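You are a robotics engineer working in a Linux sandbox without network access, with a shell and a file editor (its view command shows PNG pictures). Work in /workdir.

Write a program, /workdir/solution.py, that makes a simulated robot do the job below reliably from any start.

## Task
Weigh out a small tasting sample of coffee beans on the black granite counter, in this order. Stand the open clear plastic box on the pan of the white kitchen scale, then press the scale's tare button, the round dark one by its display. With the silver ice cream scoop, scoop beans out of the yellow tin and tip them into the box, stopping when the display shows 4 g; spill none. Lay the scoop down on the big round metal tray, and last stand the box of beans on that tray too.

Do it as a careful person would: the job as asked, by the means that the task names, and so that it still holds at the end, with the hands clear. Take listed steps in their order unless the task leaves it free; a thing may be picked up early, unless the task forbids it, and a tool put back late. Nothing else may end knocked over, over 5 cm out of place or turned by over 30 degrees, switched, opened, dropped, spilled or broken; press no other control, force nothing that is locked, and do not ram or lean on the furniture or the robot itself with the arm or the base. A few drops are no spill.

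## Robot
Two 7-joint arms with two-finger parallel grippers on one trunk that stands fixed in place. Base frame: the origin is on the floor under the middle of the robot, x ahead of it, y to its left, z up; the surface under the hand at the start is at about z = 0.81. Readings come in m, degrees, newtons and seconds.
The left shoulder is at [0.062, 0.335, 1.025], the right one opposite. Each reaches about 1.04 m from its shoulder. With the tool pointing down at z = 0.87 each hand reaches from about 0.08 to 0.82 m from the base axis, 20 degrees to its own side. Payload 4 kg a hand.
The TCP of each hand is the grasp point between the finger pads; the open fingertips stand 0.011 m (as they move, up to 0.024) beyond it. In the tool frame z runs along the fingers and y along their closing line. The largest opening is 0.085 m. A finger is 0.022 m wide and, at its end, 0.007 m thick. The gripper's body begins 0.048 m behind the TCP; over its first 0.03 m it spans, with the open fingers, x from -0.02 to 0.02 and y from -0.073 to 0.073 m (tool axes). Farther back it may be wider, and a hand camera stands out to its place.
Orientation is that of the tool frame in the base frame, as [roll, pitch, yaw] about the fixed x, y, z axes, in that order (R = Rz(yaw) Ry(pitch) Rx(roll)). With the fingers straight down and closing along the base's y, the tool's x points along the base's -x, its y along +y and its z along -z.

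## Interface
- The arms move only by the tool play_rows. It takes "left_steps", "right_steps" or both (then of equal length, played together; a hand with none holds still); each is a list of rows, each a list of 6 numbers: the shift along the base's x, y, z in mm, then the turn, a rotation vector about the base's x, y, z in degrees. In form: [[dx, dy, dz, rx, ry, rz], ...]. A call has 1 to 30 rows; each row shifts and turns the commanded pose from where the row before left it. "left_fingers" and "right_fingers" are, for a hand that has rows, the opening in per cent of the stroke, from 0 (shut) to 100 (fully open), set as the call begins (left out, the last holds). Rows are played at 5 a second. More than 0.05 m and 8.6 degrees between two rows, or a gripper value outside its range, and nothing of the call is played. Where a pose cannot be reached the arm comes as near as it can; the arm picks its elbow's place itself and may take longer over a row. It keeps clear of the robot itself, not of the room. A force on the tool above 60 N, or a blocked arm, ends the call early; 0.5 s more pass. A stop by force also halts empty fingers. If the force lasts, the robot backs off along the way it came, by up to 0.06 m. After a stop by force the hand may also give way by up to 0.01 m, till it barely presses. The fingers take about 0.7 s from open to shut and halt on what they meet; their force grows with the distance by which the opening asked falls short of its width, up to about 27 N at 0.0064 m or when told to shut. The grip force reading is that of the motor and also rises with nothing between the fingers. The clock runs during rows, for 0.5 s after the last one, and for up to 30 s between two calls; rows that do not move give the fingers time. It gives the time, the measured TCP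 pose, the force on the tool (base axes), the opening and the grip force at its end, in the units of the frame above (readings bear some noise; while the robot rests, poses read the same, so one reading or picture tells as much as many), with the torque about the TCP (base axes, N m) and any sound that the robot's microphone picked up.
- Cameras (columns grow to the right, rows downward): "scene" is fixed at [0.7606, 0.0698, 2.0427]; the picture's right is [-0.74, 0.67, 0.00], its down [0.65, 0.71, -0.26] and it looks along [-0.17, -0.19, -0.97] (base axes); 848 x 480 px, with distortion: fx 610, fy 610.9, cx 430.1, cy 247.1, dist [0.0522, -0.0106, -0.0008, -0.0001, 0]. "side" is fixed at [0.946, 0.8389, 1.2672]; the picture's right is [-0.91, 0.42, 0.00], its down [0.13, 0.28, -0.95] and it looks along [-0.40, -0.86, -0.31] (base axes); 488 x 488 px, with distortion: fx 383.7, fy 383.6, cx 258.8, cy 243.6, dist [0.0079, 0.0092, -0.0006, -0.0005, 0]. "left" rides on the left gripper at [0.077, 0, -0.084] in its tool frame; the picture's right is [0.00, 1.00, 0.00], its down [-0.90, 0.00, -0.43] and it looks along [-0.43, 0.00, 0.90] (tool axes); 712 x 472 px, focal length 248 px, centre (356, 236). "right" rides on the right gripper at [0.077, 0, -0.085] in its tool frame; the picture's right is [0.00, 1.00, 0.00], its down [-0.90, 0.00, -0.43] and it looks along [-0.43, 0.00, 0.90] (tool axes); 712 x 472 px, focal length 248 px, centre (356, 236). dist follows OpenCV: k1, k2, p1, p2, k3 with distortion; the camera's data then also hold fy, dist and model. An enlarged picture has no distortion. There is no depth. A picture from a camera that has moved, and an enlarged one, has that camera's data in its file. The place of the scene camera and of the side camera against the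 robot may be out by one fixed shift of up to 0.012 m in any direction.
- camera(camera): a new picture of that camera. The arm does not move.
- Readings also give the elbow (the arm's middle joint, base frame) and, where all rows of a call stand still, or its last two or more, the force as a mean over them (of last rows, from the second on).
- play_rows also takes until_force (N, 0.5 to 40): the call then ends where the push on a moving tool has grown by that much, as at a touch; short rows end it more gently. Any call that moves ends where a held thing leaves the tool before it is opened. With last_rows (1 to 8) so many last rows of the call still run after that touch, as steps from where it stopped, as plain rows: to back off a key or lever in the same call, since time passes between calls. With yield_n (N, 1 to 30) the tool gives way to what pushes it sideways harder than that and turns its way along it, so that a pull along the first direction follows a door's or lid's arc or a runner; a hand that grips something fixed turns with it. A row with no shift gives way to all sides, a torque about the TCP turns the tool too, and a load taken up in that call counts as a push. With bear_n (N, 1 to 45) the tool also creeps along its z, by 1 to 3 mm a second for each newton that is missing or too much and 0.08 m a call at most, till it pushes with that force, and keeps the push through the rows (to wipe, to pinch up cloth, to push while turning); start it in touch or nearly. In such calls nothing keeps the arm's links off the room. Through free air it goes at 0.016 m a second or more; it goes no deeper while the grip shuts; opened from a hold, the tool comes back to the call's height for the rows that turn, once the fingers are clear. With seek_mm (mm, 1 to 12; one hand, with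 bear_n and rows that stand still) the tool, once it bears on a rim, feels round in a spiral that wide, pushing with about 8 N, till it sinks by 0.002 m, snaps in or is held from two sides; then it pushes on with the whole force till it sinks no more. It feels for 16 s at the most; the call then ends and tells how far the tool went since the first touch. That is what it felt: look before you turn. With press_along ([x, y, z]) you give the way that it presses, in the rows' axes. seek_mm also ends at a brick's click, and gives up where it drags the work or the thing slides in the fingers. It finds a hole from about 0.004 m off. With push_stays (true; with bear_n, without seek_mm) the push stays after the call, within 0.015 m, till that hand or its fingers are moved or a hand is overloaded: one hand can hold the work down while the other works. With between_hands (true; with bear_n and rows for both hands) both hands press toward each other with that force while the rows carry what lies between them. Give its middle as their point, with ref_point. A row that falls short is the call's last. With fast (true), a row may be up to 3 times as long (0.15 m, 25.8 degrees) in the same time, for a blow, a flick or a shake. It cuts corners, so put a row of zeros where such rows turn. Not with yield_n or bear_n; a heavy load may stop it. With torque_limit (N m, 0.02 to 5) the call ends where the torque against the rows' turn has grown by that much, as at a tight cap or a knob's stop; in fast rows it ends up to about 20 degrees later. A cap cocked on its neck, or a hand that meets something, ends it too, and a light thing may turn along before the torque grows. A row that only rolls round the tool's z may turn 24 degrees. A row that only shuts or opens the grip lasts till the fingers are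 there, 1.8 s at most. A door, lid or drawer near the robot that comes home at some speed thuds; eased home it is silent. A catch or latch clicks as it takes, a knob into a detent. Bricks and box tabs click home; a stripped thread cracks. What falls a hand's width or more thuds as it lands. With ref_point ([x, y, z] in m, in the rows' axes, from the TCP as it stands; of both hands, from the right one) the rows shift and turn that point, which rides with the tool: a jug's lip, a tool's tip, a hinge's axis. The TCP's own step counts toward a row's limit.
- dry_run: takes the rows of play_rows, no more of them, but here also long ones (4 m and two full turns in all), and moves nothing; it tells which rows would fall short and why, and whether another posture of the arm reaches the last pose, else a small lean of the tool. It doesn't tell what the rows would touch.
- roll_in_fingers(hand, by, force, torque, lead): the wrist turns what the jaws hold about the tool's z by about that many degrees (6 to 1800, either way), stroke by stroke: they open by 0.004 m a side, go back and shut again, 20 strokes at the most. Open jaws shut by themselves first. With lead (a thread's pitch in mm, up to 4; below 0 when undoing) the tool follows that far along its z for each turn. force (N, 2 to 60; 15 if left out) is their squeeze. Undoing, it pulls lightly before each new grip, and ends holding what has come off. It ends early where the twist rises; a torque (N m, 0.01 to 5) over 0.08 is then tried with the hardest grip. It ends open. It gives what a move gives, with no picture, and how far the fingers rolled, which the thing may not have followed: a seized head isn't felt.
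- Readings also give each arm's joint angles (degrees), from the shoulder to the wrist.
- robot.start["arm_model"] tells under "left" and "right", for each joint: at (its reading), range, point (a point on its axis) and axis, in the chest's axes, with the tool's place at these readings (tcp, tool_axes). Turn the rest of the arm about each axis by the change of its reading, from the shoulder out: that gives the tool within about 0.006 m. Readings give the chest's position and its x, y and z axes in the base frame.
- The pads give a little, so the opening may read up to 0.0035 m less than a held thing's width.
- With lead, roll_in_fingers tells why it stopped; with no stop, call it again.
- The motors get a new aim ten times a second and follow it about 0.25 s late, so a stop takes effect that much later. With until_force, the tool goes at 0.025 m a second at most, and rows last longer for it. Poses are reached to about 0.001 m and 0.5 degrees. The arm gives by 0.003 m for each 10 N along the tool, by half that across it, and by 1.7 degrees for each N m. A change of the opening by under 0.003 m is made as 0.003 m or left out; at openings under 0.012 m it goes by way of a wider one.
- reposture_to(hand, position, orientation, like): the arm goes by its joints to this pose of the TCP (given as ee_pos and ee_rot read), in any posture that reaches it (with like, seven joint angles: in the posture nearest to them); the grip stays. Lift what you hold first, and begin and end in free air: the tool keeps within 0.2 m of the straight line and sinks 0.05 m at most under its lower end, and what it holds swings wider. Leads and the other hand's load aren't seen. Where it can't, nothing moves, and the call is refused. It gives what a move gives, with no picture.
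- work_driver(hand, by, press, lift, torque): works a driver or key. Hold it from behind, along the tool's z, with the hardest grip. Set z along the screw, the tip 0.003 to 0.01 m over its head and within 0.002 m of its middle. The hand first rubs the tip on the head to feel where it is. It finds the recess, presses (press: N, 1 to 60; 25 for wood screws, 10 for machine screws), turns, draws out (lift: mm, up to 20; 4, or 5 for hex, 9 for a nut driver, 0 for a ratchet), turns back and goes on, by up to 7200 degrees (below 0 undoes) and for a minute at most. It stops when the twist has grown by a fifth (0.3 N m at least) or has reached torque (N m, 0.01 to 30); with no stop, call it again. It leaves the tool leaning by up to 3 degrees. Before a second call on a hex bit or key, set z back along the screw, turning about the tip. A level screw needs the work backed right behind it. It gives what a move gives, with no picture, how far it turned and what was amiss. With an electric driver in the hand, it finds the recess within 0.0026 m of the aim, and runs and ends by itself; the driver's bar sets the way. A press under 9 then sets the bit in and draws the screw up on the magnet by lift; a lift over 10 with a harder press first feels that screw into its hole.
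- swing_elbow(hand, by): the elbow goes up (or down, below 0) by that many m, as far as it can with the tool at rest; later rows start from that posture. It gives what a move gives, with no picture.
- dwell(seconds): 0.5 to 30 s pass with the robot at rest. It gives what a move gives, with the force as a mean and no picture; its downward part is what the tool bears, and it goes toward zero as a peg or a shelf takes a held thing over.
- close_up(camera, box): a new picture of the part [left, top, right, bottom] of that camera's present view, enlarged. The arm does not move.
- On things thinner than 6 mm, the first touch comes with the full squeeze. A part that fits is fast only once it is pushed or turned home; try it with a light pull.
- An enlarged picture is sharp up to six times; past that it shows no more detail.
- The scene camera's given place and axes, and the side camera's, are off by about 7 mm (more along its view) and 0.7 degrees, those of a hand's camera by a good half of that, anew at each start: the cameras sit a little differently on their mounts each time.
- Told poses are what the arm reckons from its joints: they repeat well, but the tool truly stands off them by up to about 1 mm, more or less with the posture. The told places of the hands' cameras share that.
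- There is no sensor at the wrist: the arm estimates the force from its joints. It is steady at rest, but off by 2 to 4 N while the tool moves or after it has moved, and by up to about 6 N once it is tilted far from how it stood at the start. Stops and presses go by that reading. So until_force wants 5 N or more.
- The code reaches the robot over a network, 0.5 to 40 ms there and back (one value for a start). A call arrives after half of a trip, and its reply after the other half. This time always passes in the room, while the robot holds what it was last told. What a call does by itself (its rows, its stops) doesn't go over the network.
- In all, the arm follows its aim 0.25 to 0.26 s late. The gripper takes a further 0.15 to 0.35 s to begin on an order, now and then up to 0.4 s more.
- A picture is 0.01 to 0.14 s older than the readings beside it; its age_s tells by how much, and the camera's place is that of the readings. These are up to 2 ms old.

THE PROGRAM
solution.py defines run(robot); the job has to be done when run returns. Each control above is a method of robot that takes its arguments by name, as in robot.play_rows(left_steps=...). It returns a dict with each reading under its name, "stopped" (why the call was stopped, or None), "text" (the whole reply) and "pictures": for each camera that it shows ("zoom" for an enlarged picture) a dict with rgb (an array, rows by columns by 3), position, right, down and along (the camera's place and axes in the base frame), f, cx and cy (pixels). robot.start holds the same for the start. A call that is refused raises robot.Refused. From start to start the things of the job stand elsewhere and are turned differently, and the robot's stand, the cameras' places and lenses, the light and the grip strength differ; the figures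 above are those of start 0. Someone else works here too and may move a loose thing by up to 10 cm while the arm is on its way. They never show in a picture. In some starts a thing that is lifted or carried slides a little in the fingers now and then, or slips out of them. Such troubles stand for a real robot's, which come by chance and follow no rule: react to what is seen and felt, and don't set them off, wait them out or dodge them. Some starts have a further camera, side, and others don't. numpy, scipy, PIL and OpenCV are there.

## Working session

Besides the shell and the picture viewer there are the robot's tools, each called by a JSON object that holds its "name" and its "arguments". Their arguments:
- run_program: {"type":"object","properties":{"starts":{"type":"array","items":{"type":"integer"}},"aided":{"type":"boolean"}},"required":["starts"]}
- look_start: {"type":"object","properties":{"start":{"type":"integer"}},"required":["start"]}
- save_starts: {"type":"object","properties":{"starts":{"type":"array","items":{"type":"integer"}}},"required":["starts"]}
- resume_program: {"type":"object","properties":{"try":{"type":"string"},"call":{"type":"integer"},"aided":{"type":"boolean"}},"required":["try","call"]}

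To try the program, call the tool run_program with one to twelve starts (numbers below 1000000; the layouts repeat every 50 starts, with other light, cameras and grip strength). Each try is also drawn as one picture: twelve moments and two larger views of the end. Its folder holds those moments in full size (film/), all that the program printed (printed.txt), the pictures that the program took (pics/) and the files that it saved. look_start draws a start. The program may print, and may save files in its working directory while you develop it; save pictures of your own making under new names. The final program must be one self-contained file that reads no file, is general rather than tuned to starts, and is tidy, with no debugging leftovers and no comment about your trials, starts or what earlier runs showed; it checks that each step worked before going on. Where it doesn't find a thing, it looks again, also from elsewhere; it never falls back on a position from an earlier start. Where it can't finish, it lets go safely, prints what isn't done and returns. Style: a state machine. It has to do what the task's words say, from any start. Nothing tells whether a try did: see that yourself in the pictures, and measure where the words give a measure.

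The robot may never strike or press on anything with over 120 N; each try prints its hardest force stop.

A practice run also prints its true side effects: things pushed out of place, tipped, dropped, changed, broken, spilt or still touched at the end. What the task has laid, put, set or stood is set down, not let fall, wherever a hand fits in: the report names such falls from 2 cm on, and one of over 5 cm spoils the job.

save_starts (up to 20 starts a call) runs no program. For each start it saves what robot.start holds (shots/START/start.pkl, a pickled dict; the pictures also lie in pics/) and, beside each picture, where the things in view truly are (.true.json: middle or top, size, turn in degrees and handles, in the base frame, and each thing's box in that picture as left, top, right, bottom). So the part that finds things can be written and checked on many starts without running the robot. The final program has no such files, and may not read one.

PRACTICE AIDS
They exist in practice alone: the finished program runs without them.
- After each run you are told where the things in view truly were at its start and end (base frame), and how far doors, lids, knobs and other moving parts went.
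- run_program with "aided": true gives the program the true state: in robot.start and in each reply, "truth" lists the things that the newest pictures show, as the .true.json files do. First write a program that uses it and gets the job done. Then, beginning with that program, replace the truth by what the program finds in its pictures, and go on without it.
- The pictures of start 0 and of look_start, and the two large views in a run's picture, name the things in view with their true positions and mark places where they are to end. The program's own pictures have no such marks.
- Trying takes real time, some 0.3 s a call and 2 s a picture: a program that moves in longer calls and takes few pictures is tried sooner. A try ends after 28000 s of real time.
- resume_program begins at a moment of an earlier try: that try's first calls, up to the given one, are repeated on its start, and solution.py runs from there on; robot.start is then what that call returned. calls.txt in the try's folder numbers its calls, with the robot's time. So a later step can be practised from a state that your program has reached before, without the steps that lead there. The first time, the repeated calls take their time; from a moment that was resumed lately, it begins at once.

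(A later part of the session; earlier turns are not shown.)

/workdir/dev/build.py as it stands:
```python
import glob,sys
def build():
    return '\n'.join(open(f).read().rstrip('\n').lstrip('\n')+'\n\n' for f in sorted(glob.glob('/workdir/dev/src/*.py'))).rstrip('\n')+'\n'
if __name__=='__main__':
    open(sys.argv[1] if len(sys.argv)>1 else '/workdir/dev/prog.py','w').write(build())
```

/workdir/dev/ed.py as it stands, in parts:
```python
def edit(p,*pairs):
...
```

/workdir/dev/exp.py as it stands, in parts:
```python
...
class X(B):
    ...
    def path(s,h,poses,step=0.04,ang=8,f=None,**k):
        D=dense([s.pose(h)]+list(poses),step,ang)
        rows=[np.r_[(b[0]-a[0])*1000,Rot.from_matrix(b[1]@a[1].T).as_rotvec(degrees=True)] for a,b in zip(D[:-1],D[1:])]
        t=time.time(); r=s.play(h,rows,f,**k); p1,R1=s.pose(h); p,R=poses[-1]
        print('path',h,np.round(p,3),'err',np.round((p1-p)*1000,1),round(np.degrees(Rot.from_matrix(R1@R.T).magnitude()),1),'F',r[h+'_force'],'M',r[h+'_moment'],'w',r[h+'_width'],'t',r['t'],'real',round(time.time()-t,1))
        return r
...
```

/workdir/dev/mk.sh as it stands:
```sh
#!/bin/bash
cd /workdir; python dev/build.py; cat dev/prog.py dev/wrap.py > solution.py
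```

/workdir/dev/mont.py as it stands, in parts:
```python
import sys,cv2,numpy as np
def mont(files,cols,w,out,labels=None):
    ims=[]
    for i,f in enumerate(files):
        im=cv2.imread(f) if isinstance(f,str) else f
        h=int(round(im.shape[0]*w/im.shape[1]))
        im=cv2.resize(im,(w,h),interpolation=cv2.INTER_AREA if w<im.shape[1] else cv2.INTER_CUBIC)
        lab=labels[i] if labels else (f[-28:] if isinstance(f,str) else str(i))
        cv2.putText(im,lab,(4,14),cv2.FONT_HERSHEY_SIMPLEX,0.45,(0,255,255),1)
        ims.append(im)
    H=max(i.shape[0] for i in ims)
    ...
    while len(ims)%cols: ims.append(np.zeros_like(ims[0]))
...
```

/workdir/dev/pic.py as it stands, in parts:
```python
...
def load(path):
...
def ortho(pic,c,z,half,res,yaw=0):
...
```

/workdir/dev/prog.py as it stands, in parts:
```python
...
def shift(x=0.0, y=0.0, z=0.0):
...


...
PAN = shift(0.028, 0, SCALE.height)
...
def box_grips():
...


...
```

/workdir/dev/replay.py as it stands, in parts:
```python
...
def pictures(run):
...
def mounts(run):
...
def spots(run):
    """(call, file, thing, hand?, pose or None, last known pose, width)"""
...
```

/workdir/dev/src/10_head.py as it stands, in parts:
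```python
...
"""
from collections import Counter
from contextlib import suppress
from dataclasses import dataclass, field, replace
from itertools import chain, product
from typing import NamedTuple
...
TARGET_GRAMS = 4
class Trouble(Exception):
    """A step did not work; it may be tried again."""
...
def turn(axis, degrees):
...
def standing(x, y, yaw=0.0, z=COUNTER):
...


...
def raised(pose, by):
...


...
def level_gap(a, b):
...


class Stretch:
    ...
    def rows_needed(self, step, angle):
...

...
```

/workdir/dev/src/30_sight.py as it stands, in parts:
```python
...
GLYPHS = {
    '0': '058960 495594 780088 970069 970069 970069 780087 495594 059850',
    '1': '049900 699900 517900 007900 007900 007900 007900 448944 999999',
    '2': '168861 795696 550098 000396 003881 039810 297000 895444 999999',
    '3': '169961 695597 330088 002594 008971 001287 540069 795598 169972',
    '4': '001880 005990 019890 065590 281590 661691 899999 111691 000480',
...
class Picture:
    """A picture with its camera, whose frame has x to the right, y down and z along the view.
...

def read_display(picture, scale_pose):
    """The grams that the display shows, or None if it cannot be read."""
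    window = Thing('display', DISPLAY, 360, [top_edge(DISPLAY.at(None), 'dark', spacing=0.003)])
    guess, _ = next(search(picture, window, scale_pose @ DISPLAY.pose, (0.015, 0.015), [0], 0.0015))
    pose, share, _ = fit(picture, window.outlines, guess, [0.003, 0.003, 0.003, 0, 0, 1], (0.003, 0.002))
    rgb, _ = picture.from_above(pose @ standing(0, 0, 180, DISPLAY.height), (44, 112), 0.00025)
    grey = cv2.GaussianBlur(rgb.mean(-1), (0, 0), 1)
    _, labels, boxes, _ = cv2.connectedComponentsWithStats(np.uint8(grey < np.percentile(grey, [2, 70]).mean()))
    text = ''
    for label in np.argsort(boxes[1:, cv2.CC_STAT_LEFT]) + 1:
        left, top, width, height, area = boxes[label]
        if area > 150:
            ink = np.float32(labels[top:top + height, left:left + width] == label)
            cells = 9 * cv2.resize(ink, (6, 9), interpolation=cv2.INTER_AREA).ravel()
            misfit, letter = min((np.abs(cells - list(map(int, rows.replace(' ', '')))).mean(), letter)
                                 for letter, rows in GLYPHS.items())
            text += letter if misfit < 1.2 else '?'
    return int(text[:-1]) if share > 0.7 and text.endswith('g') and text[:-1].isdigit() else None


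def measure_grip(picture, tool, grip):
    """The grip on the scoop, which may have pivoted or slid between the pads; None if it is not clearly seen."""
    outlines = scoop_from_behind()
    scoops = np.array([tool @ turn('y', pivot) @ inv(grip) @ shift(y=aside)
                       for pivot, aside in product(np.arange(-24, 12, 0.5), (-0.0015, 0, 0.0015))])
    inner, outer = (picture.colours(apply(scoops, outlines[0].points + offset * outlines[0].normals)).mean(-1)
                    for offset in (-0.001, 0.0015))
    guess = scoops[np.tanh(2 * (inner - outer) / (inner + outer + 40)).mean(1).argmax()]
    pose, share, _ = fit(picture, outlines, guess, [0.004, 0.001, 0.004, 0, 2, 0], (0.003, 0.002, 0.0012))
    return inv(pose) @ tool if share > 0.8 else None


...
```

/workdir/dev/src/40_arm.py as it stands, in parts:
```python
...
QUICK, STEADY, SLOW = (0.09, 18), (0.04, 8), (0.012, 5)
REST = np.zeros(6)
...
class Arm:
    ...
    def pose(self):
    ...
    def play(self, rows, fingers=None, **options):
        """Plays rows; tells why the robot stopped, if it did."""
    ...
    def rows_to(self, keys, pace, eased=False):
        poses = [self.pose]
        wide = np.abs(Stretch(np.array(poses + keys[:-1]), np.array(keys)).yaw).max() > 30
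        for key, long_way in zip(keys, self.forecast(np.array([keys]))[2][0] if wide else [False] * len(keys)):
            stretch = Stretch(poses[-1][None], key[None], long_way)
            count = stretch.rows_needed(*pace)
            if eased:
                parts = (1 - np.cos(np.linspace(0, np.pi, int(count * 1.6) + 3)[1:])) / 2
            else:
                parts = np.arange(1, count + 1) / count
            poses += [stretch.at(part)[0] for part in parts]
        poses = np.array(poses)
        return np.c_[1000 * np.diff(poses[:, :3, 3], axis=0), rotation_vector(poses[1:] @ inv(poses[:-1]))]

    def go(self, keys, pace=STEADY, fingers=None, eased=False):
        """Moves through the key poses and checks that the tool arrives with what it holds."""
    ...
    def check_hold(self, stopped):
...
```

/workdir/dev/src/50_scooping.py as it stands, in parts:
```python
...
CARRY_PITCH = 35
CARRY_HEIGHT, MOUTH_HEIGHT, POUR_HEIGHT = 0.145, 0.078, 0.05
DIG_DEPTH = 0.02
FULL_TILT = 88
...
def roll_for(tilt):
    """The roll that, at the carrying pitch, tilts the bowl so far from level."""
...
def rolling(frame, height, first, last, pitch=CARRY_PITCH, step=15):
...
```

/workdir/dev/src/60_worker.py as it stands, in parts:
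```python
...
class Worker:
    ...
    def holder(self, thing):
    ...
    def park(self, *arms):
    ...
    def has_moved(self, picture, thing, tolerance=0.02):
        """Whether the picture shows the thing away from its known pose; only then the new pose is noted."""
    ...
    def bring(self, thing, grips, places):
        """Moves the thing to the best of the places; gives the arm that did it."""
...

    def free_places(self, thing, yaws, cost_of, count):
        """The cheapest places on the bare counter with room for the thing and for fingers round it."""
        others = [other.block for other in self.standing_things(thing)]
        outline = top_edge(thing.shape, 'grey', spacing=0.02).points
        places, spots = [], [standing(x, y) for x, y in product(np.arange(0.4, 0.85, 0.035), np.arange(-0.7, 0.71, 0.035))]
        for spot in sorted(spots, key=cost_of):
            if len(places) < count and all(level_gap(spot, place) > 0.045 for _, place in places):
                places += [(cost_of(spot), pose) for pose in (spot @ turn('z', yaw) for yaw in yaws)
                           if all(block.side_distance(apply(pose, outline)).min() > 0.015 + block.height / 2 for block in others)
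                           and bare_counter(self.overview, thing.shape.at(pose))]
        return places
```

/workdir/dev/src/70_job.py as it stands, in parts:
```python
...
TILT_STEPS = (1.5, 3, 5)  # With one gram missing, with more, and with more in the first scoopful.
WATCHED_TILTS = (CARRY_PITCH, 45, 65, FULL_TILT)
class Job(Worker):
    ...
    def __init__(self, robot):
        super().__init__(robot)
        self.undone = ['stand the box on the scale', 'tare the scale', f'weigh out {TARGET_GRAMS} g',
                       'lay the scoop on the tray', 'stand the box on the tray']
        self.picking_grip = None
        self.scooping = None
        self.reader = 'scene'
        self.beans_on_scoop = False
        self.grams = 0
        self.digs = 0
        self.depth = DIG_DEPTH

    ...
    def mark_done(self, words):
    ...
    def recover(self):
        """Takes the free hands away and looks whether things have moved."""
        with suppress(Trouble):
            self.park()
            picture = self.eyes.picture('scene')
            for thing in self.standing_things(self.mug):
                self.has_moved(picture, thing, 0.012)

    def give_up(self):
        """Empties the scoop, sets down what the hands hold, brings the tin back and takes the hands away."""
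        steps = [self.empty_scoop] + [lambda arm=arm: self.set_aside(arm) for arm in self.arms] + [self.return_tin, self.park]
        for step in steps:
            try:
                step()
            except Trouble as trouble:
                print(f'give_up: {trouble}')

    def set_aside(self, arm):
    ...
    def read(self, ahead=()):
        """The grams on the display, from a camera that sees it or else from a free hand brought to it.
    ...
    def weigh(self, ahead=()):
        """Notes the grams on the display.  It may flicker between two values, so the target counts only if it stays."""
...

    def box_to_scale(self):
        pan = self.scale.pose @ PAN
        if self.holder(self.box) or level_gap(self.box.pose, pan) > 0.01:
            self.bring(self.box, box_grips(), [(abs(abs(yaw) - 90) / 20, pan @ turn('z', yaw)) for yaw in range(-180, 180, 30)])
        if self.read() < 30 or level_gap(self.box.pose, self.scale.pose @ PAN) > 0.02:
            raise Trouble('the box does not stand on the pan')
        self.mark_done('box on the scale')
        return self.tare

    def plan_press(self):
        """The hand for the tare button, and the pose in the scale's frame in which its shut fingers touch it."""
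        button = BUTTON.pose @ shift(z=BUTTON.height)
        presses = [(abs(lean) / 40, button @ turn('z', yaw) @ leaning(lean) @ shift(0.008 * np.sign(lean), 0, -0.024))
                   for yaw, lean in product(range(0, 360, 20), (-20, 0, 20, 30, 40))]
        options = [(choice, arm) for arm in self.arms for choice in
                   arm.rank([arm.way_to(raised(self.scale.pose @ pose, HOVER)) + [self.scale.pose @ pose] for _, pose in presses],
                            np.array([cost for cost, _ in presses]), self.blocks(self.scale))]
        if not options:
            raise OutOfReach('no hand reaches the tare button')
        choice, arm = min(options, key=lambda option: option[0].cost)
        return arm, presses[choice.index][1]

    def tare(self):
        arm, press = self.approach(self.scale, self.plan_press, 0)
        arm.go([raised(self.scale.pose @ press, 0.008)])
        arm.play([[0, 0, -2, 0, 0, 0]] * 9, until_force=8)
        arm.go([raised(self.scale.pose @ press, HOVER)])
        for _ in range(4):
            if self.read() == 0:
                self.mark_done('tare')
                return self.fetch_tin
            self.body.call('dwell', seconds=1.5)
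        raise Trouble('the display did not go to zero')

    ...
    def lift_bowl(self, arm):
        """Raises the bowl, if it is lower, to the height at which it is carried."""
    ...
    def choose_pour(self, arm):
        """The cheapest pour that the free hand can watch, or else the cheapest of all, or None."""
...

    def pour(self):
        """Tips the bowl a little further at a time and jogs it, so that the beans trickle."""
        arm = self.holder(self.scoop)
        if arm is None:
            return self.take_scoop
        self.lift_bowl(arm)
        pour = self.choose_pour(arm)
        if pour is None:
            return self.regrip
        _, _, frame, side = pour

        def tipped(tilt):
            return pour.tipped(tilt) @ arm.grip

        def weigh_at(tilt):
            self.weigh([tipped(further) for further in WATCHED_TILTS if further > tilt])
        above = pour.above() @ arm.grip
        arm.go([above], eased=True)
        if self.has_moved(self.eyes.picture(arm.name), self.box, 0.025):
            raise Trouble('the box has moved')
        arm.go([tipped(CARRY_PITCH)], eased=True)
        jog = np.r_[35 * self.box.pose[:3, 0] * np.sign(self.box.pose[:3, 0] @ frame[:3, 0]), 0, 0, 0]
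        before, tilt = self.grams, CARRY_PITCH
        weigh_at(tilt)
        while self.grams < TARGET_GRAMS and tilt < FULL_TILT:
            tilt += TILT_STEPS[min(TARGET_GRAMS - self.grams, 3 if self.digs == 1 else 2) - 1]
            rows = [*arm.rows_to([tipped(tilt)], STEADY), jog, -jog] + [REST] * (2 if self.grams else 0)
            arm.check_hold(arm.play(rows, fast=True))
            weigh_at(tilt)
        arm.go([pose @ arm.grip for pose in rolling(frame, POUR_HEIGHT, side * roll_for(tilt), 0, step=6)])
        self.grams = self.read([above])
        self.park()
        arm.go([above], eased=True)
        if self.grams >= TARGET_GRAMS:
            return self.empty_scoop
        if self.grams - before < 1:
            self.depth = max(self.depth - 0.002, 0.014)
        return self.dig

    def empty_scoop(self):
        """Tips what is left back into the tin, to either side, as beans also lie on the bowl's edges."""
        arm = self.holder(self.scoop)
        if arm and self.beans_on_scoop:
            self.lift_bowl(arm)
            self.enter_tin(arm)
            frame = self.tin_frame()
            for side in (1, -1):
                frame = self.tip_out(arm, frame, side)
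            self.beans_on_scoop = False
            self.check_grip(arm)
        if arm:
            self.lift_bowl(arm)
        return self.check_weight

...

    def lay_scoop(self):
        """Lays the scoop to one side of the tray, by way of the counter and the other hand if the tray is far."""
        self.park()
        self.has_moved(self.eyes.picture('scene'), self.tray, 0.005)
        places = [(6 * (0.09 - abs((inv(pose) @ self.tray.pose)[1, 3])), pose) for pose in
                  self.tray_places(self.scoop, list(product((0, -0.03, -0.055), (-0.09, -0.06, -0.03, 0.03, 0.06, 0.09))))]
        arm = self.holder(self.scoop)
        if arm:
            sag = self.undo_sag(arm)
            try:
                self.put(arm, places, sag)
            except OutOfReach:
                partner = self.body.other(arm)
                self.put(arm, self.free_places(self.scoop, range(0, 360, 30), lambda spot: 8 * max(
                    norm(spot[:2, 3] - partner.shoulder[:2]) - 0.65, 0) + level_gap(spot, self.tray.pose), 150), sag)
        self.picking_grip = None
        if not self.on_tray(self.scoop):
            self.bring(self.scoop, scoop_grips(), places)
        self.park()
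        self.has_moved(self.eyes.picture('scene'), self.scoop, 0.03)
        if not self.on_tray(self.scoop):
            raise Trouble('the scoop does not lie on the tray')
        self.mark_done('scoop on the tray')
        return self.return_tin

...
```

View /tmp/m.png

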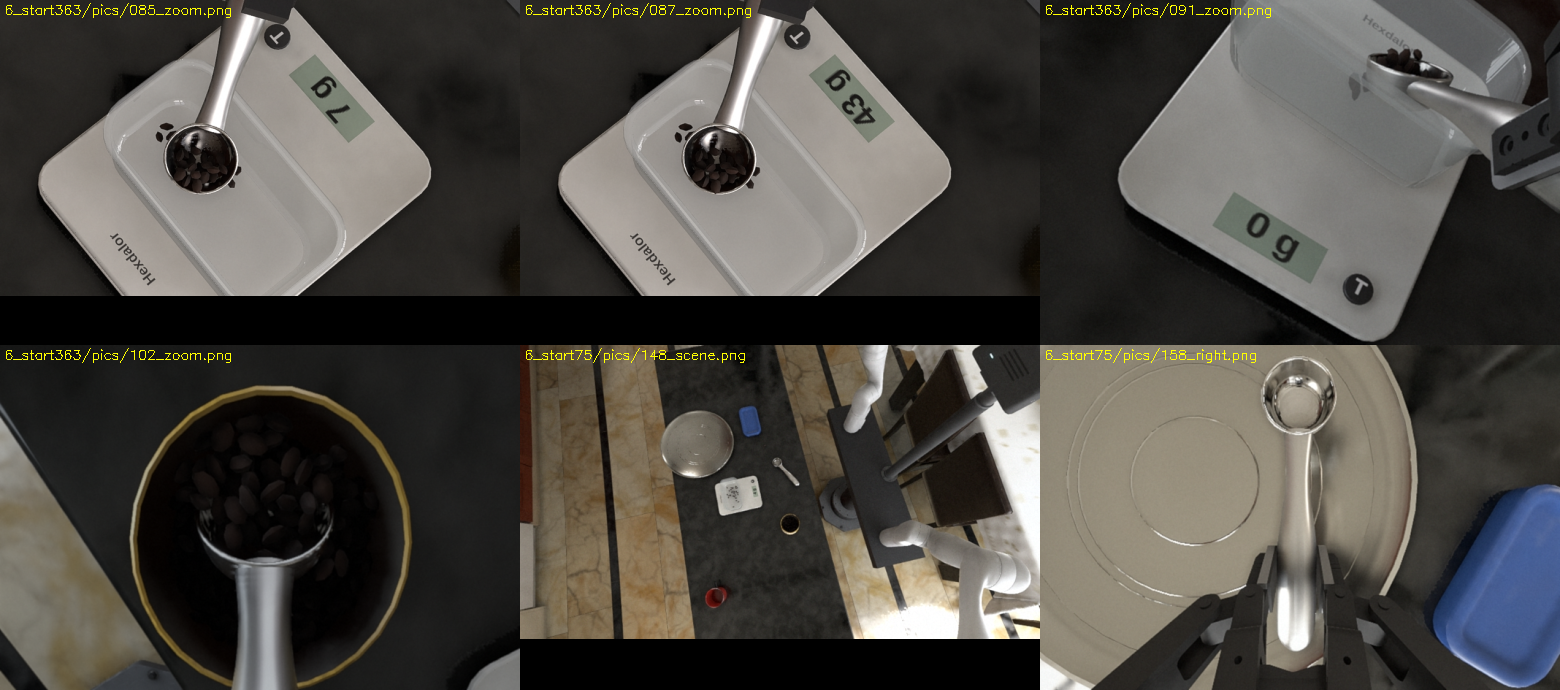

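```bash
cd /workdir/dev; python - <<'E'
from ed import edit
edit('src/30_sight.py',
("def read_display(",'''def letters_in(blot):
    """The letters that a blot of ink stands for; neighbouring digits may touch."""
    height, width = blot.shape
    if height < 20:
        return '-'
    text = ''
    for ink in np.array_split(blot, max(round(width / height / 0.77), 1), axis=1):
        columns = np.flatnonzero(ink.mean(0) >= min(0.07, ink.mean()))
        cells = 9 * cv2.resize(np.float32(ink[:, columns[0]:columns[-1] + 1]), (6, 9), interpolation=cv2.INTER_AREA).ravel()
        misfit, letter = min((np.abs(cells - [*map(int, rows.replace(' ', ''))]).mean(), letter) for letter, rows in GLYPHS.items())
        text += letter if misfit < 1.3 else '?'
    return text


def read_display('''),
(("    text = ''\n    for label in","def measure_grip"),'''    text = ''.join(letters_in(labels[top:top + height, left:left + width] == label)
                   for (left, top, width, height, area), label in sorted(zip(boxes[1:].tolist(), count(1))) if area > 120)
    return int(text[:-1]) if share > 0.7 and re.fullmatch(r'-?\\d+g', text) else None


'''))
edit('src/10_head.py',("from collections import Counter","import re\nfrom collections import Counter"),("import chain, product","import chain, count, product"))
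edit('src/40_arm.py',("            count = stretch.rows_needed(*pace)","            rows = stretch.rows_needed(*pace)"),("int(count * 1.6)","int(rows * 1.6)"),("np.arange(1, count + 1) / count","np.arange(1, rows + 1) / rows"))
edit('src/60_worker.py',("cost_of, count):","cost_of, enough):"),("len(places) < count","len(places) < enough"))
edit('src/50_scooping.py',("0.145, 0.078, 0.05","0.145, 0.078, 0.056"))
edit('src/70_job.py',
(("    def box_to_scale(","    def plan_press("),'''    def box_is_on_pan(self, tolerance=0.025):
        return not self.holder(self.box) and level_gap(self.box.pose, self.scale.pose @ PAN) < tolerance

    def box_to_scale(self):
        if not self.box_is_on_pan(0.015):
            places = [(abs(abs(yaw) - 90) / 20, self.scale.pose @ PAN @ turn('z', yaw)) for yaw in range(-180, 180, 30)]
            self.bring(self.box, box_grips(), places)
        if self.read() < (0 if self.tared else 30) or not self.box_is_on_pan():
            raise Trouble('the box does not stand on the pan')
        self.mark_done('box on the scale')
        return self.fetch_tin if self.tared else self.tare

'''),
("                self.mark_done('tare')\n","                self.tared = True\n                self.mark_done('tare')\n"),
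("        self.picking_grip = None\n        self.scooping = None\n","        self.tared = False\n        self.picking_grip = None\n        self.scooping = None\n"),
(("    def pour(self):","    def empty_scoop("),'''    def pour(self):
        arm = self.holder(self.scoop)
        if arm is None:
            return self.take_scoop
        self.lift_bowl(arm)
        pour = self.box_is_on_pan() and self.choose_pour(arm)
        if not pour:
            return self.regrip
        above, before = pour.above() @ arm.grip, self.grams
        arm.go([above], eased=True)
        picture = self.eyes.picture(arm.name)
        if self.has_moved(picture, self.scale) | self.has_moved(picture, self.box, 0.025):
            raise Trouble('the scale or the box has moved')
        arm.go([pour.tipped(CARRY_PITCH) @ arm.grip], eased=True)
        self.trickle(arm, pour)
        self.grams = self.read([above])
        self.park()
        arm.go([above], eased=True)
        if self.grams >= TARGET_GRAMS:
            return self.empty_scoop
        if self.grams - before < 1:
            self.depth = max(self.depth - 0.002, 0.014)
        return self.dig

    def trickle(self, arm, pour):
        """Tips the bowl a little further at a time and jogs it, until it is empty or the target is reached; rights it again."""
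        def tipped(to):
            return raised(pour.tipped(to), lift) @ arm.grip
        along = self.box.pose[:3, 0]
        jog = np.r_[35 * along * np.sign(along @ pour.box_frame[:3, 0]), 0, 0, 0]
        tilt, lift = CARRY_PITCH, 0.0
        while True:
            self.weigh([tipped(further) for further in WATCHED_TILTS if further > tilt])
            if not 0 <= self.grams <= TARGET_GRAMS and lift < 0.012:
                lift += 0.007  # The scoop may be touching the box.
                arm.play([*arm.rows_to([tipped(tilt)], SLOW), *[REST] * 5])
            elif 0 <= self.grams < TARGET_GRAMS and tilt < FULL_TILT:
                tilt += TILT_STEPS[min(TARGET_GRAMS - self.grams, 3 if self.digs == 1 else 2) - 1]
                rows = [*arm.rows_to([tipped(tilt)], STEADY), jog, -jog] + [REST] * (2 if self.grams else 0)
                arm.check_hold(arm.play(rows, fast=True))
            else:
                break
        rolls = rolling(pour.box_frame, POUR_HEIGHT + lift, pour.roll_side * roll_for(tilt), 0, step=6)
        arm.go([pose @ arm.grip for pose in rolls])

'''),
('''        self.set_aside(arm)
        return self.fetch_tin
''','''        self.set_aside(arm)
        return self.box_to_scale
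'''),
('''        self.has_moved(self.eyes.picture('scene'), self.scoop, 0.03)
''','''        self.look_at_tray(self.scoop)
'''),
('''        picture = self.eyes.picture('scene')
        for thing in (self.tray, self.box):
            self.has_moved(picture, thing, 0.03)
''','''        self.look_at_tray(self.box)
'''),
('''    def lay_scoop(self):''','''    def look_at_tray(self, thing):
        picture = self.eyes.picture('scene')
        self.has_moved(picture, self.tray)
        self.has_moved(picture, thing, 0.03)

    def lay_scoop(self):'''))
E
python build.py; cd ..; cat > dev/t_read.py <<'E'
import sys; sys.path.insert(0,'/workdir/dev')
from replay import *
from collections import Counter
for run in sys.argv[1:]:
    M=mounts(run); P=pictures(run); scale=[s[4] for s in spots(run) if s[2]=='scale' and s[4]][-1]; C=Counter()
    for l in open(run+'/printed.txt'):
        m=re.match(r'\[(\d+) \d+s\]\s+display (\w+) (\S+)',l)
        if m:
            f=P[int(m[1])]; d=load(f)
            if m[2]=='scene': pic=Picture(d,None,M['scene'])
            else: pic=Picture(d,0)
            C[m[3],str(read_display(pic,standing(*scale)))]+=1
    print(run,dict(C))
E
(OMP_NUM_THREADS=1 python dev/t_read.py runs/016* > /tmp/a.txt & OMP_NUM_THREADS=1 python dev/t_read.py runs/015* > /tmp/b.txt; wait); cat /tmp/a.txt /tmp/b.txt
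```

```text
runs/016_start313 {('None', 'None'): 1, ('80', '80'): 2, ('0', '0'): 7, ('2', '2'): 3, ('3', '3'): 6, ('4', '4'): 7}
runs/016_start363 {('None', 'None'): 1, ('80', '80'): 2, ('0', '0'): 12, ('7', '7'): 1, ('None', '43'): 1, ('2', '2'): 1, ('3', '3'): 4, ('4', '4'): 7}
runs/016_start57 {('None', 'None'): 1, ('80', '80'): 2, ('0', '0'): 6, ('2', '2'): 5, ('3', '3'): 23, ('4', '4'): 7}
runs/016_start75 {('80', '80'): 2, ('0', '0'): 7, ('None', 'None'): 1, ('2', '2'): 3, ('3', '3'): 1, ('4', '4'): 7}
runs/015_start16 {('None', 'None'): 2, ('80', '80'): 2, ('0', '0'): 8, ('2', '2'): 1, ('3', '3'): 25, ('4', '4'): 4}
runs/015_start19 {('80', '80'): 1, ('None', 'None'): 2, ('0', '0'): 6, ('2', '2'): 6, ('3', '3'): 11, ('4', '4'): 3}
runs/015_start22 {('80', '80'): 2, ('0', '0'): 8, ('2', '2'): 4, ('3', '3'): 21, ('4', '4'): 3}
runs/015_start3 {('None', 'None'): 3, ('80', '80'): 2, ('0', '0'): 9, ('2', '2'): 16, ('3', '3'): 2, ('4', '4'): 3}
```

```bash
cd /workdir; cat > dev/beans.py <<'E'
import sys; sys.path.insert(0,'/workdir/dev')
from replay import *
from mont import mont
from pic import ortho
ims=[];labs=[]
for run in sys.argv[1:]:
    P=pictures(run); scale=[s[4] for s in spots(run) if s[2]=='scale' and s[4]][-1]
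    c=[int(re.match(r'\[(\d+)',l)[1]) for l in open(run+'/printed.txt') if '  display' in l][-1]
    d=load(P[c]); pan=(standing(*scale)@shift(-0.02))[:3,3]
    ims.append(ortho(d,pan,0.83,(0.095,0.08),0.0004,scale[2])[...,::-1].copy()); labs.append(run[5:])
mont(ims,4,440,'/tmp/m.png',labs)
E
python dev/beans.py runs/015* runs/016*; dev/mk.sh;  (OMP_NUM_THREADS=1 python dev/fake.py 0 3 6 9 12 15 16 > /tmp/a.txt & OMP_NUM_THREADS=1 python dev/fake.py 18 19 21 22 24 27 29 > /tmp/b.txt; wait); cat /tmp/a.txt /tmp/b.txt | sed 's/\[occl [a-z]*\]//g' | cut -c1-220
```

```text
0 t 275 cpu 13 pics 73 rep 2 head 0 -35 1 r:box(0.65 -0.10)  l:tin(0.58 0.11) l:scoop(0.54 0.25)  l:scoop(0.77 -0.42) l:tin(0.79 0.08) r:box(0.88 -0.42) !Done.
3 t 254 cpu 9 pics 69 rep 0 head -60 -35 1 r:box(0.68 -0.00) l:scoop(0.65 0.25)  l:scoop(0.91 -0.28) r:box(0.84 -0.39) !Done.
6 t 246 cpu 12 pics 70 rep 2 head -105 -50 1 r:box(0.60 -0.07)  l:scoop(0.68 0.21) l:scoop(0.72 -0.28) r:scoop(0.73 -0.53) r:box(0.85 -0.60) !Done.
9 t 224 cpu 7 pics 70 rep 1 head -45 -20 1 l:box(0.60 0.13)   l:scoop(0.80 -0.15) r:box(0.77 -0.24) !Done.
12 t 254 cpu 10 pics 72 rep 2 head -45 -50 1 r:box(0.60 -0.04)  l:tin(0.58 0.14)  l:scoop(0.83 -0.36) l:tin(0.79 0.21) r:box(0.79 -0.45) !Done.
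15 t 258 cpu 11 pics 74 rep 0 head -30 -35 1 r:box(0.56 -0.00)  l:scoop(0.54 0.42)  l:scoop(0.54 -0.45) r:scoop(0.72 -0.50) r:box(0.81 -0.51) !Done.
16 t 246 cpu 11 pics 71 rep 2 head -45 -50 1 r:box(0.65 -0.14)  l:scoop(0.51 0.21)  r:scoop(0.76 -0.56) r:box(0.85 -0.54) !Done.
18 t 237 cpu 9 pics 69 rep 1 head -60 -65 1 l:box(0.60 0.21)  l:scoop(0.47 0.60)  l:scoop(0.80 -0.24) r:box(0.74 -0.31) !Done.
19 t 244 cpu 10 pics 68 rep 1 head 60 50 -1 l:box(0.74 -0.10)  r:tin(0.61 -0.24) r:scoop(0.49 0.47) r:tin(0.72 -0.28) l:box(0.58 0.46) !Done.
21 t 263 cpu 10 pics 72 rep 2 head -30 -35 1 r:box(0.74 -0.00)  l:tin(0.61 0.21)  l:scoop(0.80 -0.39) l:tin(0.88 0.24) r:box(0.94 -0.37) !Done.
22 t 263 cpu 10 pics 67 rep 2 head 15 20 -1 r:box(0.60 -0.14) r:tin(0.61 -0.31) l:scoop(0.51 0.21) r:scoop(0.75 -0.47) r:tin(0.76 -0.06) r:box(0.75 -0.56) !Done.
24 t 230 cpu 8 pics 70 rep 1 head 45 50 -1 r:box(0.60 0.15)   l:scoop(0.75 -0.38) r:box(0.89 -0.36) !Done.
27 t 217 cpu 7 pics 68 rep 0 head -75 -50 1 r:box(0.72 -0.00)   l:scoop(0.76 -0.35) r:box(0.84 -0.27) !Done.
29 t 259 cpu 12 pics 69 rep 1 head -60 -50 1 r:box(0.60 -0.20)  r:tin(0.54 -0.03) l:scoop(0.40 -0.21) r:scoop(0.77 -0.54) r:tin(0.75 -0.03) r:box(0.80 -0.69) !Done.
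```

View /tmp/m.png

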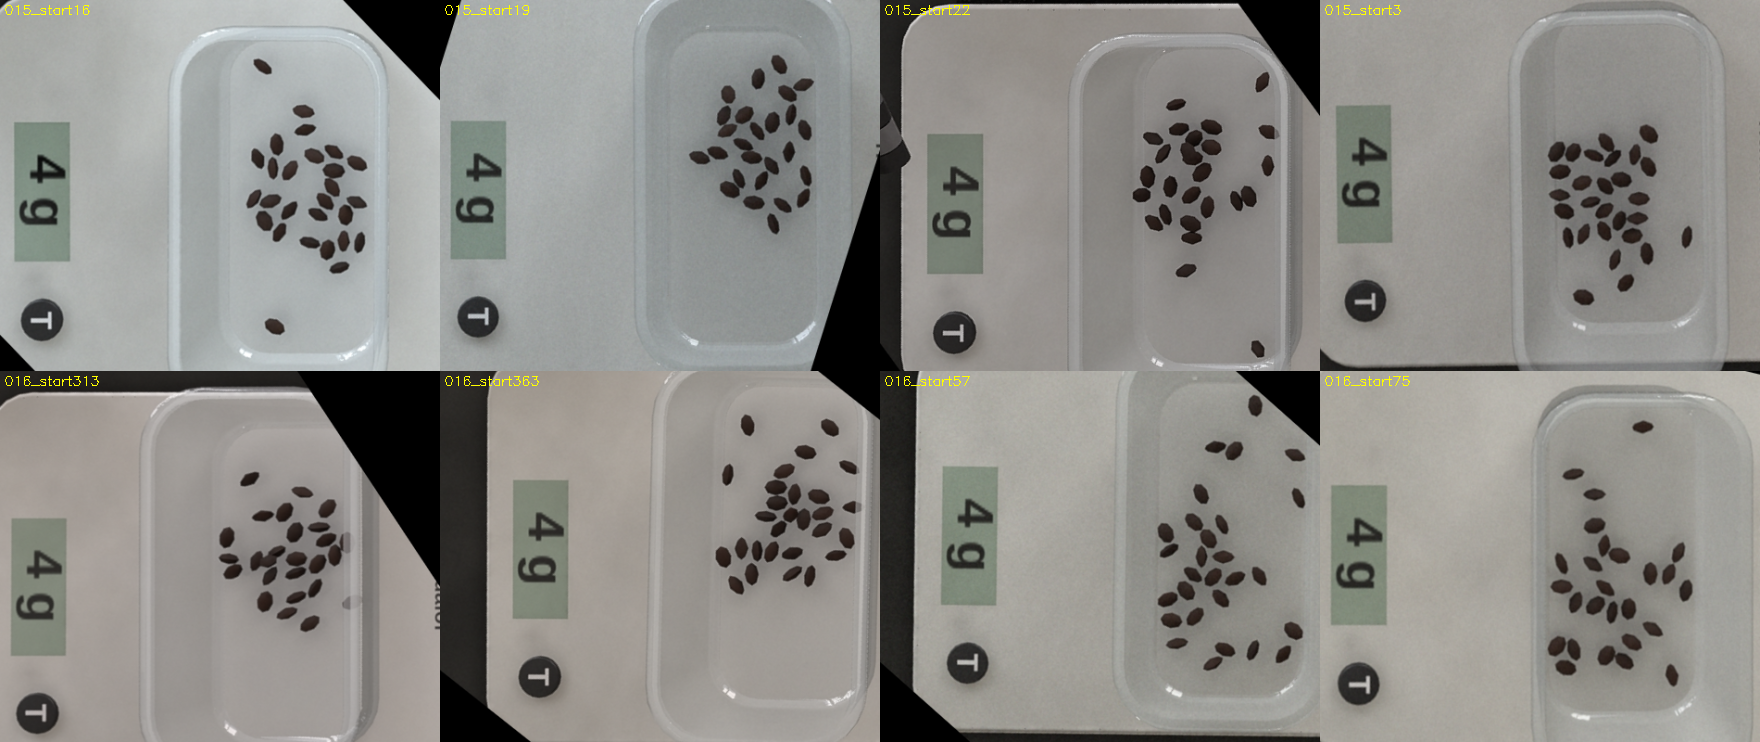

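```bash
cd /workdir && ls dev dev/src runs | head -100 && wc -l dev/src/*.py solution.py && cat dev/mk.sh dev/log.sh
```

```text
dev:
__pycache__
base.py
beans.py
build.py
ed.py
exp.py
fake.py
kin.py
lay.py
log.sh
mk.sh
mkdigits.py
mont.py
pic.py
prog.py
replay.py
src
steps.py
summ.py
t_box.py
t_digits.py
t_faint.py
t_grip.py
t_grip2.py
t_grip3.py
t_hand.py
t_read.py
t_scene.py
t_scene2.py
t_spot.py
wrap.py
zooms.py

dev/src:
10_head.py
20_things.py
30_sight.py
40_arm.py
50_scooping.py
60_worker.py
70_job.py

runs:
003_start19
004_start0
005_start27
006_start8
007_start20
008_start13
009_start13
010_start0
010_start1
010_start2
010_start3
010_start4
010_start5
011_start13
012_start113
012_start13
012_start163
012_start63
013_start213
013_start263
013_start313
013_start363
014_start1
014_start12
014_start3
014_start8
015_start16
015_start19
015_start22
015_start3
016_start313
016_start363
016_start57
016_start75
   164 dev/src/10_head.py
   125 dev/src/20_things.py
   331 dev/src/30_sight.py
   283 dev/src/40_arm.py
    83 dev/src/50_scooping.py
   262 dev/src/60_worker.py
   452 dev/src/70_job.py
  1780 solution.py
  3480 total
#!/bin/bash
cd /workdir; python dev/build.py; cat dev/prog.py dev/wrap.py > solution.py
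#!/bin/bash
# compact log of a run
grep -v "  go \|fingers\|mount\|the force on the tool changed" $1/printed.txt | cut -c1-150 | awk '/  display/{s=s" "$4":"$5; d=1; next} {if(d){print "   DISPLAY" s; s=""; d=0}; print}' | sed 's/hand:/h/g; s/scene:/s/g'
```

```bash
cd /workdir && cat dev/src/10_head.py dev/src/20_things.py
```

```text
"""Weigh out 4 g of coffee beans.

A state machine (class Job) stands the box on the scale, tares it, scoops beans from the tin into
the box until the display shows 4 g, and puts the scoop and then the box on the tray.

Lengths are in metres and angles in degrees.  Poses are 4 x 4 matrices in the base frame.  A thing's
frame lies under its middle, on the surface that it stands on.
"""
import re
from collections import Counter
from contextlib import suppress
from dataclasses import dataclass, field, replace
from itertools import chain, count, product
from typing import NamedTuple

import cv2
import numpy as np
from numpy.linalg import inv, norm
from scipy.ndimage import gaussian_filter1d
from scipy.optimize import least_squares
from scipy.spatial.transform import Rotation

COUNTER = 0.81
TARGET_GRAMS = 4


class Trouble(Exception):
    """A step did not work; it may be tried again."""


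class OutOfReach(Trouble):
    """No way was found for a move."""


# ---------------------------------------------------------------------------------------- geometry

def shift(x=0.0, y=0.0, z=0.0):
    pose = np.eye(4)
    pose[:3, 3] = x, y, z
    return pose


def turn(axis, degrees):
    i, j = {'x': (1, 2), 'y': (2, 0), 'z': (0, 1)}[axis]
    pose = np.eye(4)
    pose[i, i] = pose[j, j] = np.cos(np.radians(degrees))
    pose[j, i] = np.sin(np.radians(degrees))
    pose[i, j] = -pose[j, i]
    return pose


DOWN = turn('x', 180)


def standing(x, y, yaw=0.0, z=COUNTER):
    return shift(x, y, z) @ turn('z', yaw)


def nudge(values):
    """A shift by the first three values and a turn by the last three, a rotation vector."""
    pose = shift(*values[:3])
    pose[:3, :3] = Rotation.from_rotvec(values[3:], degrees=True).as_matrix()
    return pose


def raised(pose, by):
    return shift(z=by) @ pose


def at_height(pose, z):
    return raised(pose, z - pose[2, 3])


def at_least(pose, z):
    return raised(pose, max(z - pose[2, 3], 0))


def yaw_of(pose):
    return np.degrees(np.arctan2(pose[1, 0], pose[0, 0]))


def wrapped(degrees, period=360):
    return (degrees + period / 2) % period - period / 2


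def apply(pose, points):
    return np.asarray(points) @ np.swapaxes(pose[..., :3, :3], -1, -2) + pose[..., None, :3, 3]


def rotation_vector(matrices):
    return Rotation.from_matrix(matrices[..., :3, :3]).as_rotvec(degrees=True)


def gap(a, b):
    """Distance and angle between two poses."""
    return norm(a[:3, 3] - b[:3, 3]), norm(rotation_vector(a @ inv(b)))


def level_gap(a, b):
    return norm(a[:2, 3] - b[:2, 3])


class Stretch:
    """Straight ways between pairs of poses; the part of the turn that is a yaw may go the long way round."""

    def __init__(self, start, end, long_way=False):
        self.start = start
        self.move = end[:, :3, 3] - start[:, :3, 3]
        whole = Rotation.from_matrix(end[:, :3, :3] @ np.swapaxes(start[:, :3, :3], 1, 2))
        quaternion = whole.as_quat()
        self.yaw = wrapped(np.degrees(2 * np.arctan2(quaternion[:, 2], quaternion[:, 3])))
        self.lean = (self.about_z(-self.yaw) * whole).as_rotvec(degrees=True)
        if long_way:
            self.yaw = self.yaw - np.copysign(360, self.yaw)

    @staticmethod
    def about_z(degrees):
        return Rotation.from_rotvec(np.outer(degrees, [0, 0, 1]), degrees=True)

    def rows_needed(self, step, angle):
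        turning = np.hypot(self.yaw, norm(self.lean, axis=1)).max() * 1.15
        return int(np.ceil(max(norm(self.move, axis=1).max() / step, turning / angle, 1e-6)))

    def at(self, part):
        poses = self.start.copy()
        rotation = self.about_z(self.yaw * part) * Rotation.from_rotvec(self.lean * part, degrees=True)
        poses[:, :3, :3] = rotation.as_matrix() @ poses[:, :3, :3]
        poses[:, :3, 3] += self.move * part
        return poses


@dataclass(frozen=True)
class Block:
    """An upright block with rounded corners: the room that a thing takes."""
    length: float
    width: float
    corner: float
    height: float
    pose: np.ndarray = None

    def at(self, pose):
        return replace(self, pose=pose)

    def side_distance(self, points):
        local = np.abs((points[..., :2] - self.pose[:2, 3]) @ self.pose[:2, :2])
        beyond = local - [self.length / 2 - self.corner, self.width / 2 - self.corner]
        return norm(np.maximum(beyond, 0), axis=-1) + np.minimum(beyond.max(-1), 0) - self.corner

    def distance(self, points):
        side, above = self.side_distance(points), points[..., 2] - self.pose[2, 3] - self.height
        return np.hypot(np.maximum(side, 0), np.maximum(above, 0)) + np.minimum(np.maximum(side, above), 0)

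    def outline(self, spacing):
        """Points round the top edge and their outward normals, in the block's frame."""
        angles = np.radians((np.arange(4)[:, None] * 90 + np.linspace(0, 90, 25)).ravel())
        normals = np.c_[np.cos(angles), np.sin(angles)]
        quadrant = np.repeat([[1, 1], [-1, 1], [-1, -1], [1, -1]], 25, axis=0)
        points = quadrant * [self.length / 2 - self.corner, self.width / 2 - self.corner] + self.corner * normals
        closed = np.c_[points, normals][np.r_[:100, 0]]
        along = np.r_[0, np.cumsum(norm(np.diff(closed[:, :2], axis=0), axis=1))]
        even = np.linspace(0, along[-1], 4 * round(along[-1] / spacing / 4), endpoint=False)
        return tuple(np.split(np.column_stack([np.interp(even, along, column) for column in closed.T]), 2, axis=1))



# ------------------------------------------------------------------------------------------ things

@dataclass(frozen=True)
class Outline:
    """A level line on a thing.  Along its normals a colour channel drops, or, on a ridge, peaks."""
    points: np.ndarray
    normals: np.ndarray
    channel: str
    ridge: bool = False


@dataclass(eq=False)
class Thing:
    name: str
    shape: Block
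    period: int  # The turn after which it looks the same; 0 if it is round.
    outlines: list
    widths: tuple = None  # Least and greatest opening of fingers that hold it.
    opening: int = None  # Per cent, for fingers that reach for it.
    faint_outlines: list = field(default_factory=list)  # Further ones that show on light ground.
    pose: np.ndarray = None
    origin: np.ndarray = None  # Its pose when the robot first touched it.

    @property
    def block(self):
        return self.shape.at(self.pose)

    @property
    def place(self):
        return self.pose[:3, 3]


def disc(radius, height, pose=None):
    return Block(2 * radius, 2 * radius, radius, height, pose)


def top_edge(block, channel, ridge=False, spacing=0.005):
    points, normals = block.outline(spacing)
    points = np.c_[points, np.full(len(points), block.height)]
    return Outline(points if block.pose is None else apply(block.pose, points), np.c_[normals, 0 * normals[:, 0]], channel, ridge)


def handle_sides():
    along = np.tile(np.arange(-0.085, 0.046, 0.005), 2)
    side = np.repeat([1, -1], len(along) // 2)
    radius = np.interp(along, [-0.085, -0.03, 0, 0.02, 0.05], [0.0115, 0.012, 0.009, 0.0075, 0.009])
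    return Outline(np.c_[along, side * radius, np.full(len(along), 0.014)], np.outer(side, [0, 1, 0]), 'grey')


def scoop_from_behind():
    """The outline of the bowl and the neck, and the near rim, as the camera of the hand that holds the scoop sees them."""
    def ring(around, radius, sunk):
        normals = np.c_[np.cos(np.radians(around)), np.sin(np.radians(around)), 0 * around]
        points = np.reshape(radius, (-1, 1)) * normals
        points[:, 2] = 0.056 * points[:, 0] - sunk
        return points + [0.071, 0, 0.0191], normals
    around, knots = np.arange(-144, 145, 6), [85, 100, 120, 144]
    bowl, normals = ring(around, np.interp(np.abs(around), knots, [0.0239, 0.0231, 0.02, 0.0161]),
                         np.interp(np.abs(around), knots, [0, 0.007, 0.0135, 0.018]))
    handle = handle_sides()
    neck = handle.points[:, 0] > 0
    return [Outline(np.r_[bowl, handle.points[neck] * [1, 1.08, 1]], np.r_[normals, handle.normals[neck]], 'bright'),
            Outline(*ring(np.arange(110, 251, 7), 0.0232, 0), 'bright', ridge=True)]


# The scale's x runs from its display to its pan, the scoop's from its handle to its bowl.
SCALE = Block(0.22, 0.17, 0.02, 0.018)
DISPLAY = Block(0.024, 0.06, 0.001, 0.018, shift(-0.086))
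BUTTON = disc(0.009, 0.021, shift(-0.086, -0.055))
PAN = shift(0.028, 0, SCALE.height)
BOX = Block(0.162, 0.09, 0.025, 0.061)
BOX_FLOOR = Block(0.134, 0.062, 0.015, 0.002)
TIN = disc(0.045, 0.085)
TRAY = disc(0.19, 0.018)
TRAY_FLOOR, TRAY_FLOOR_RADIUS = 0.007, 0.165
SCOOP = Block(0.192, 0.048, 0.02, 0.026)
BOWL, LIP = shift(0.072, 0, 0.021), shift(0.0963, 0, 0.021)
LID = Block(0.17, 0.098, 0.028, 0.017)
MUG = disc(0.065, 0.08)


def things_of_the_job():
    tin_rim, bowl_rim = disc(0.0443, TIN.height), disc(0.024, 0.021, shift(0.072))
    return [
        Thing('scale', SCALE, 360, [top_edge(SCALE, 'grey', spacing=0.008), top_edge(DISPLAY, 'dark'),
                                    top_edge(BUTTON, 'dark', spacing=0.003)]),
        Thing('tray', TRAY, 0, [top_edge(disc(0.193, TRAY.height), 'grey', spacing=0.012)]),
        Thing('box', BOX, 180, [top_edge(BOX, 'grey')], (0.002, 0.014), 40, [top_edge(BOX_FLOOR, 'grey')]),
        Thing('tin', TIN, 0, [top_edge(tin_rim, 'bright', True), top_edge(tin_rim, 'yellow', True)], (0.0006, 0.018), 35),
        Thing('scoop', SCOOP, 360, [handle_sides(), top_edge(bowl_rim, 'grey', spacing=0.003)], (0.015, 0.032), 60),
        Thing('lid', LID, 180, [top_edge(LID, 'blue')]),
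        Thing('mug', MUG, 0, [])]


# A grip is the tool's pose in the held thing's frame.  Each comes with a cost; the cheapest that works is taken.

def leaning(lean):
    """The tool pointing down and, by the lean, along x, with its camera on the side of x."""
    return turn('y', -lean) @ DOWN


def box_grips():
    long_wall, short_wall = shift(0, 0.042, 0.053) @ turn('x', -7), turn('z', 90) @ shift(0, 0.078, 0.053) @ turn('x', -7)
    return [(cost + abs(lean) / 60, turn('z', half) @ wall @ turn('z', flip) @ leaning(lean))
            for (cost, wall), half, flip, lean in product([(0, long_wall), (1.5, short_wall)], (0, 180), (0, 180), (-20, 0, 20, 35, 48))]


def tin_grips():
    return [(lean / 30, turn('z', around) @ shift(0, 0.0437, 0.075) @ turn('z', flip) @ leaning(lean))
            for around, flip, lean in product(range(0, 360, 30), (0, 180), (0, 20, 35, 45))]


def handle_grip(along, lean, flip=0):
    height = 0.0227 * np.cos(np.radians(lean)) + 0.011 * np.sin(np.radians(abs(lean))) + 0.0015
    return shift(along, 0, height) @ turn('z', flip) @ leaning(lean)


def scoop_grips():
    return [(abs(lean) / 100 + flip / 180, handle_grip(-0.04, lean, flip)) for flip, lean in product((0, 180), (-25, 0, 25, 45, 60))]


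def digging_grips():
    return [(0, handle_grip(-0.055, 60)), (0.6, handle_grip(-0.055, 48))]
```

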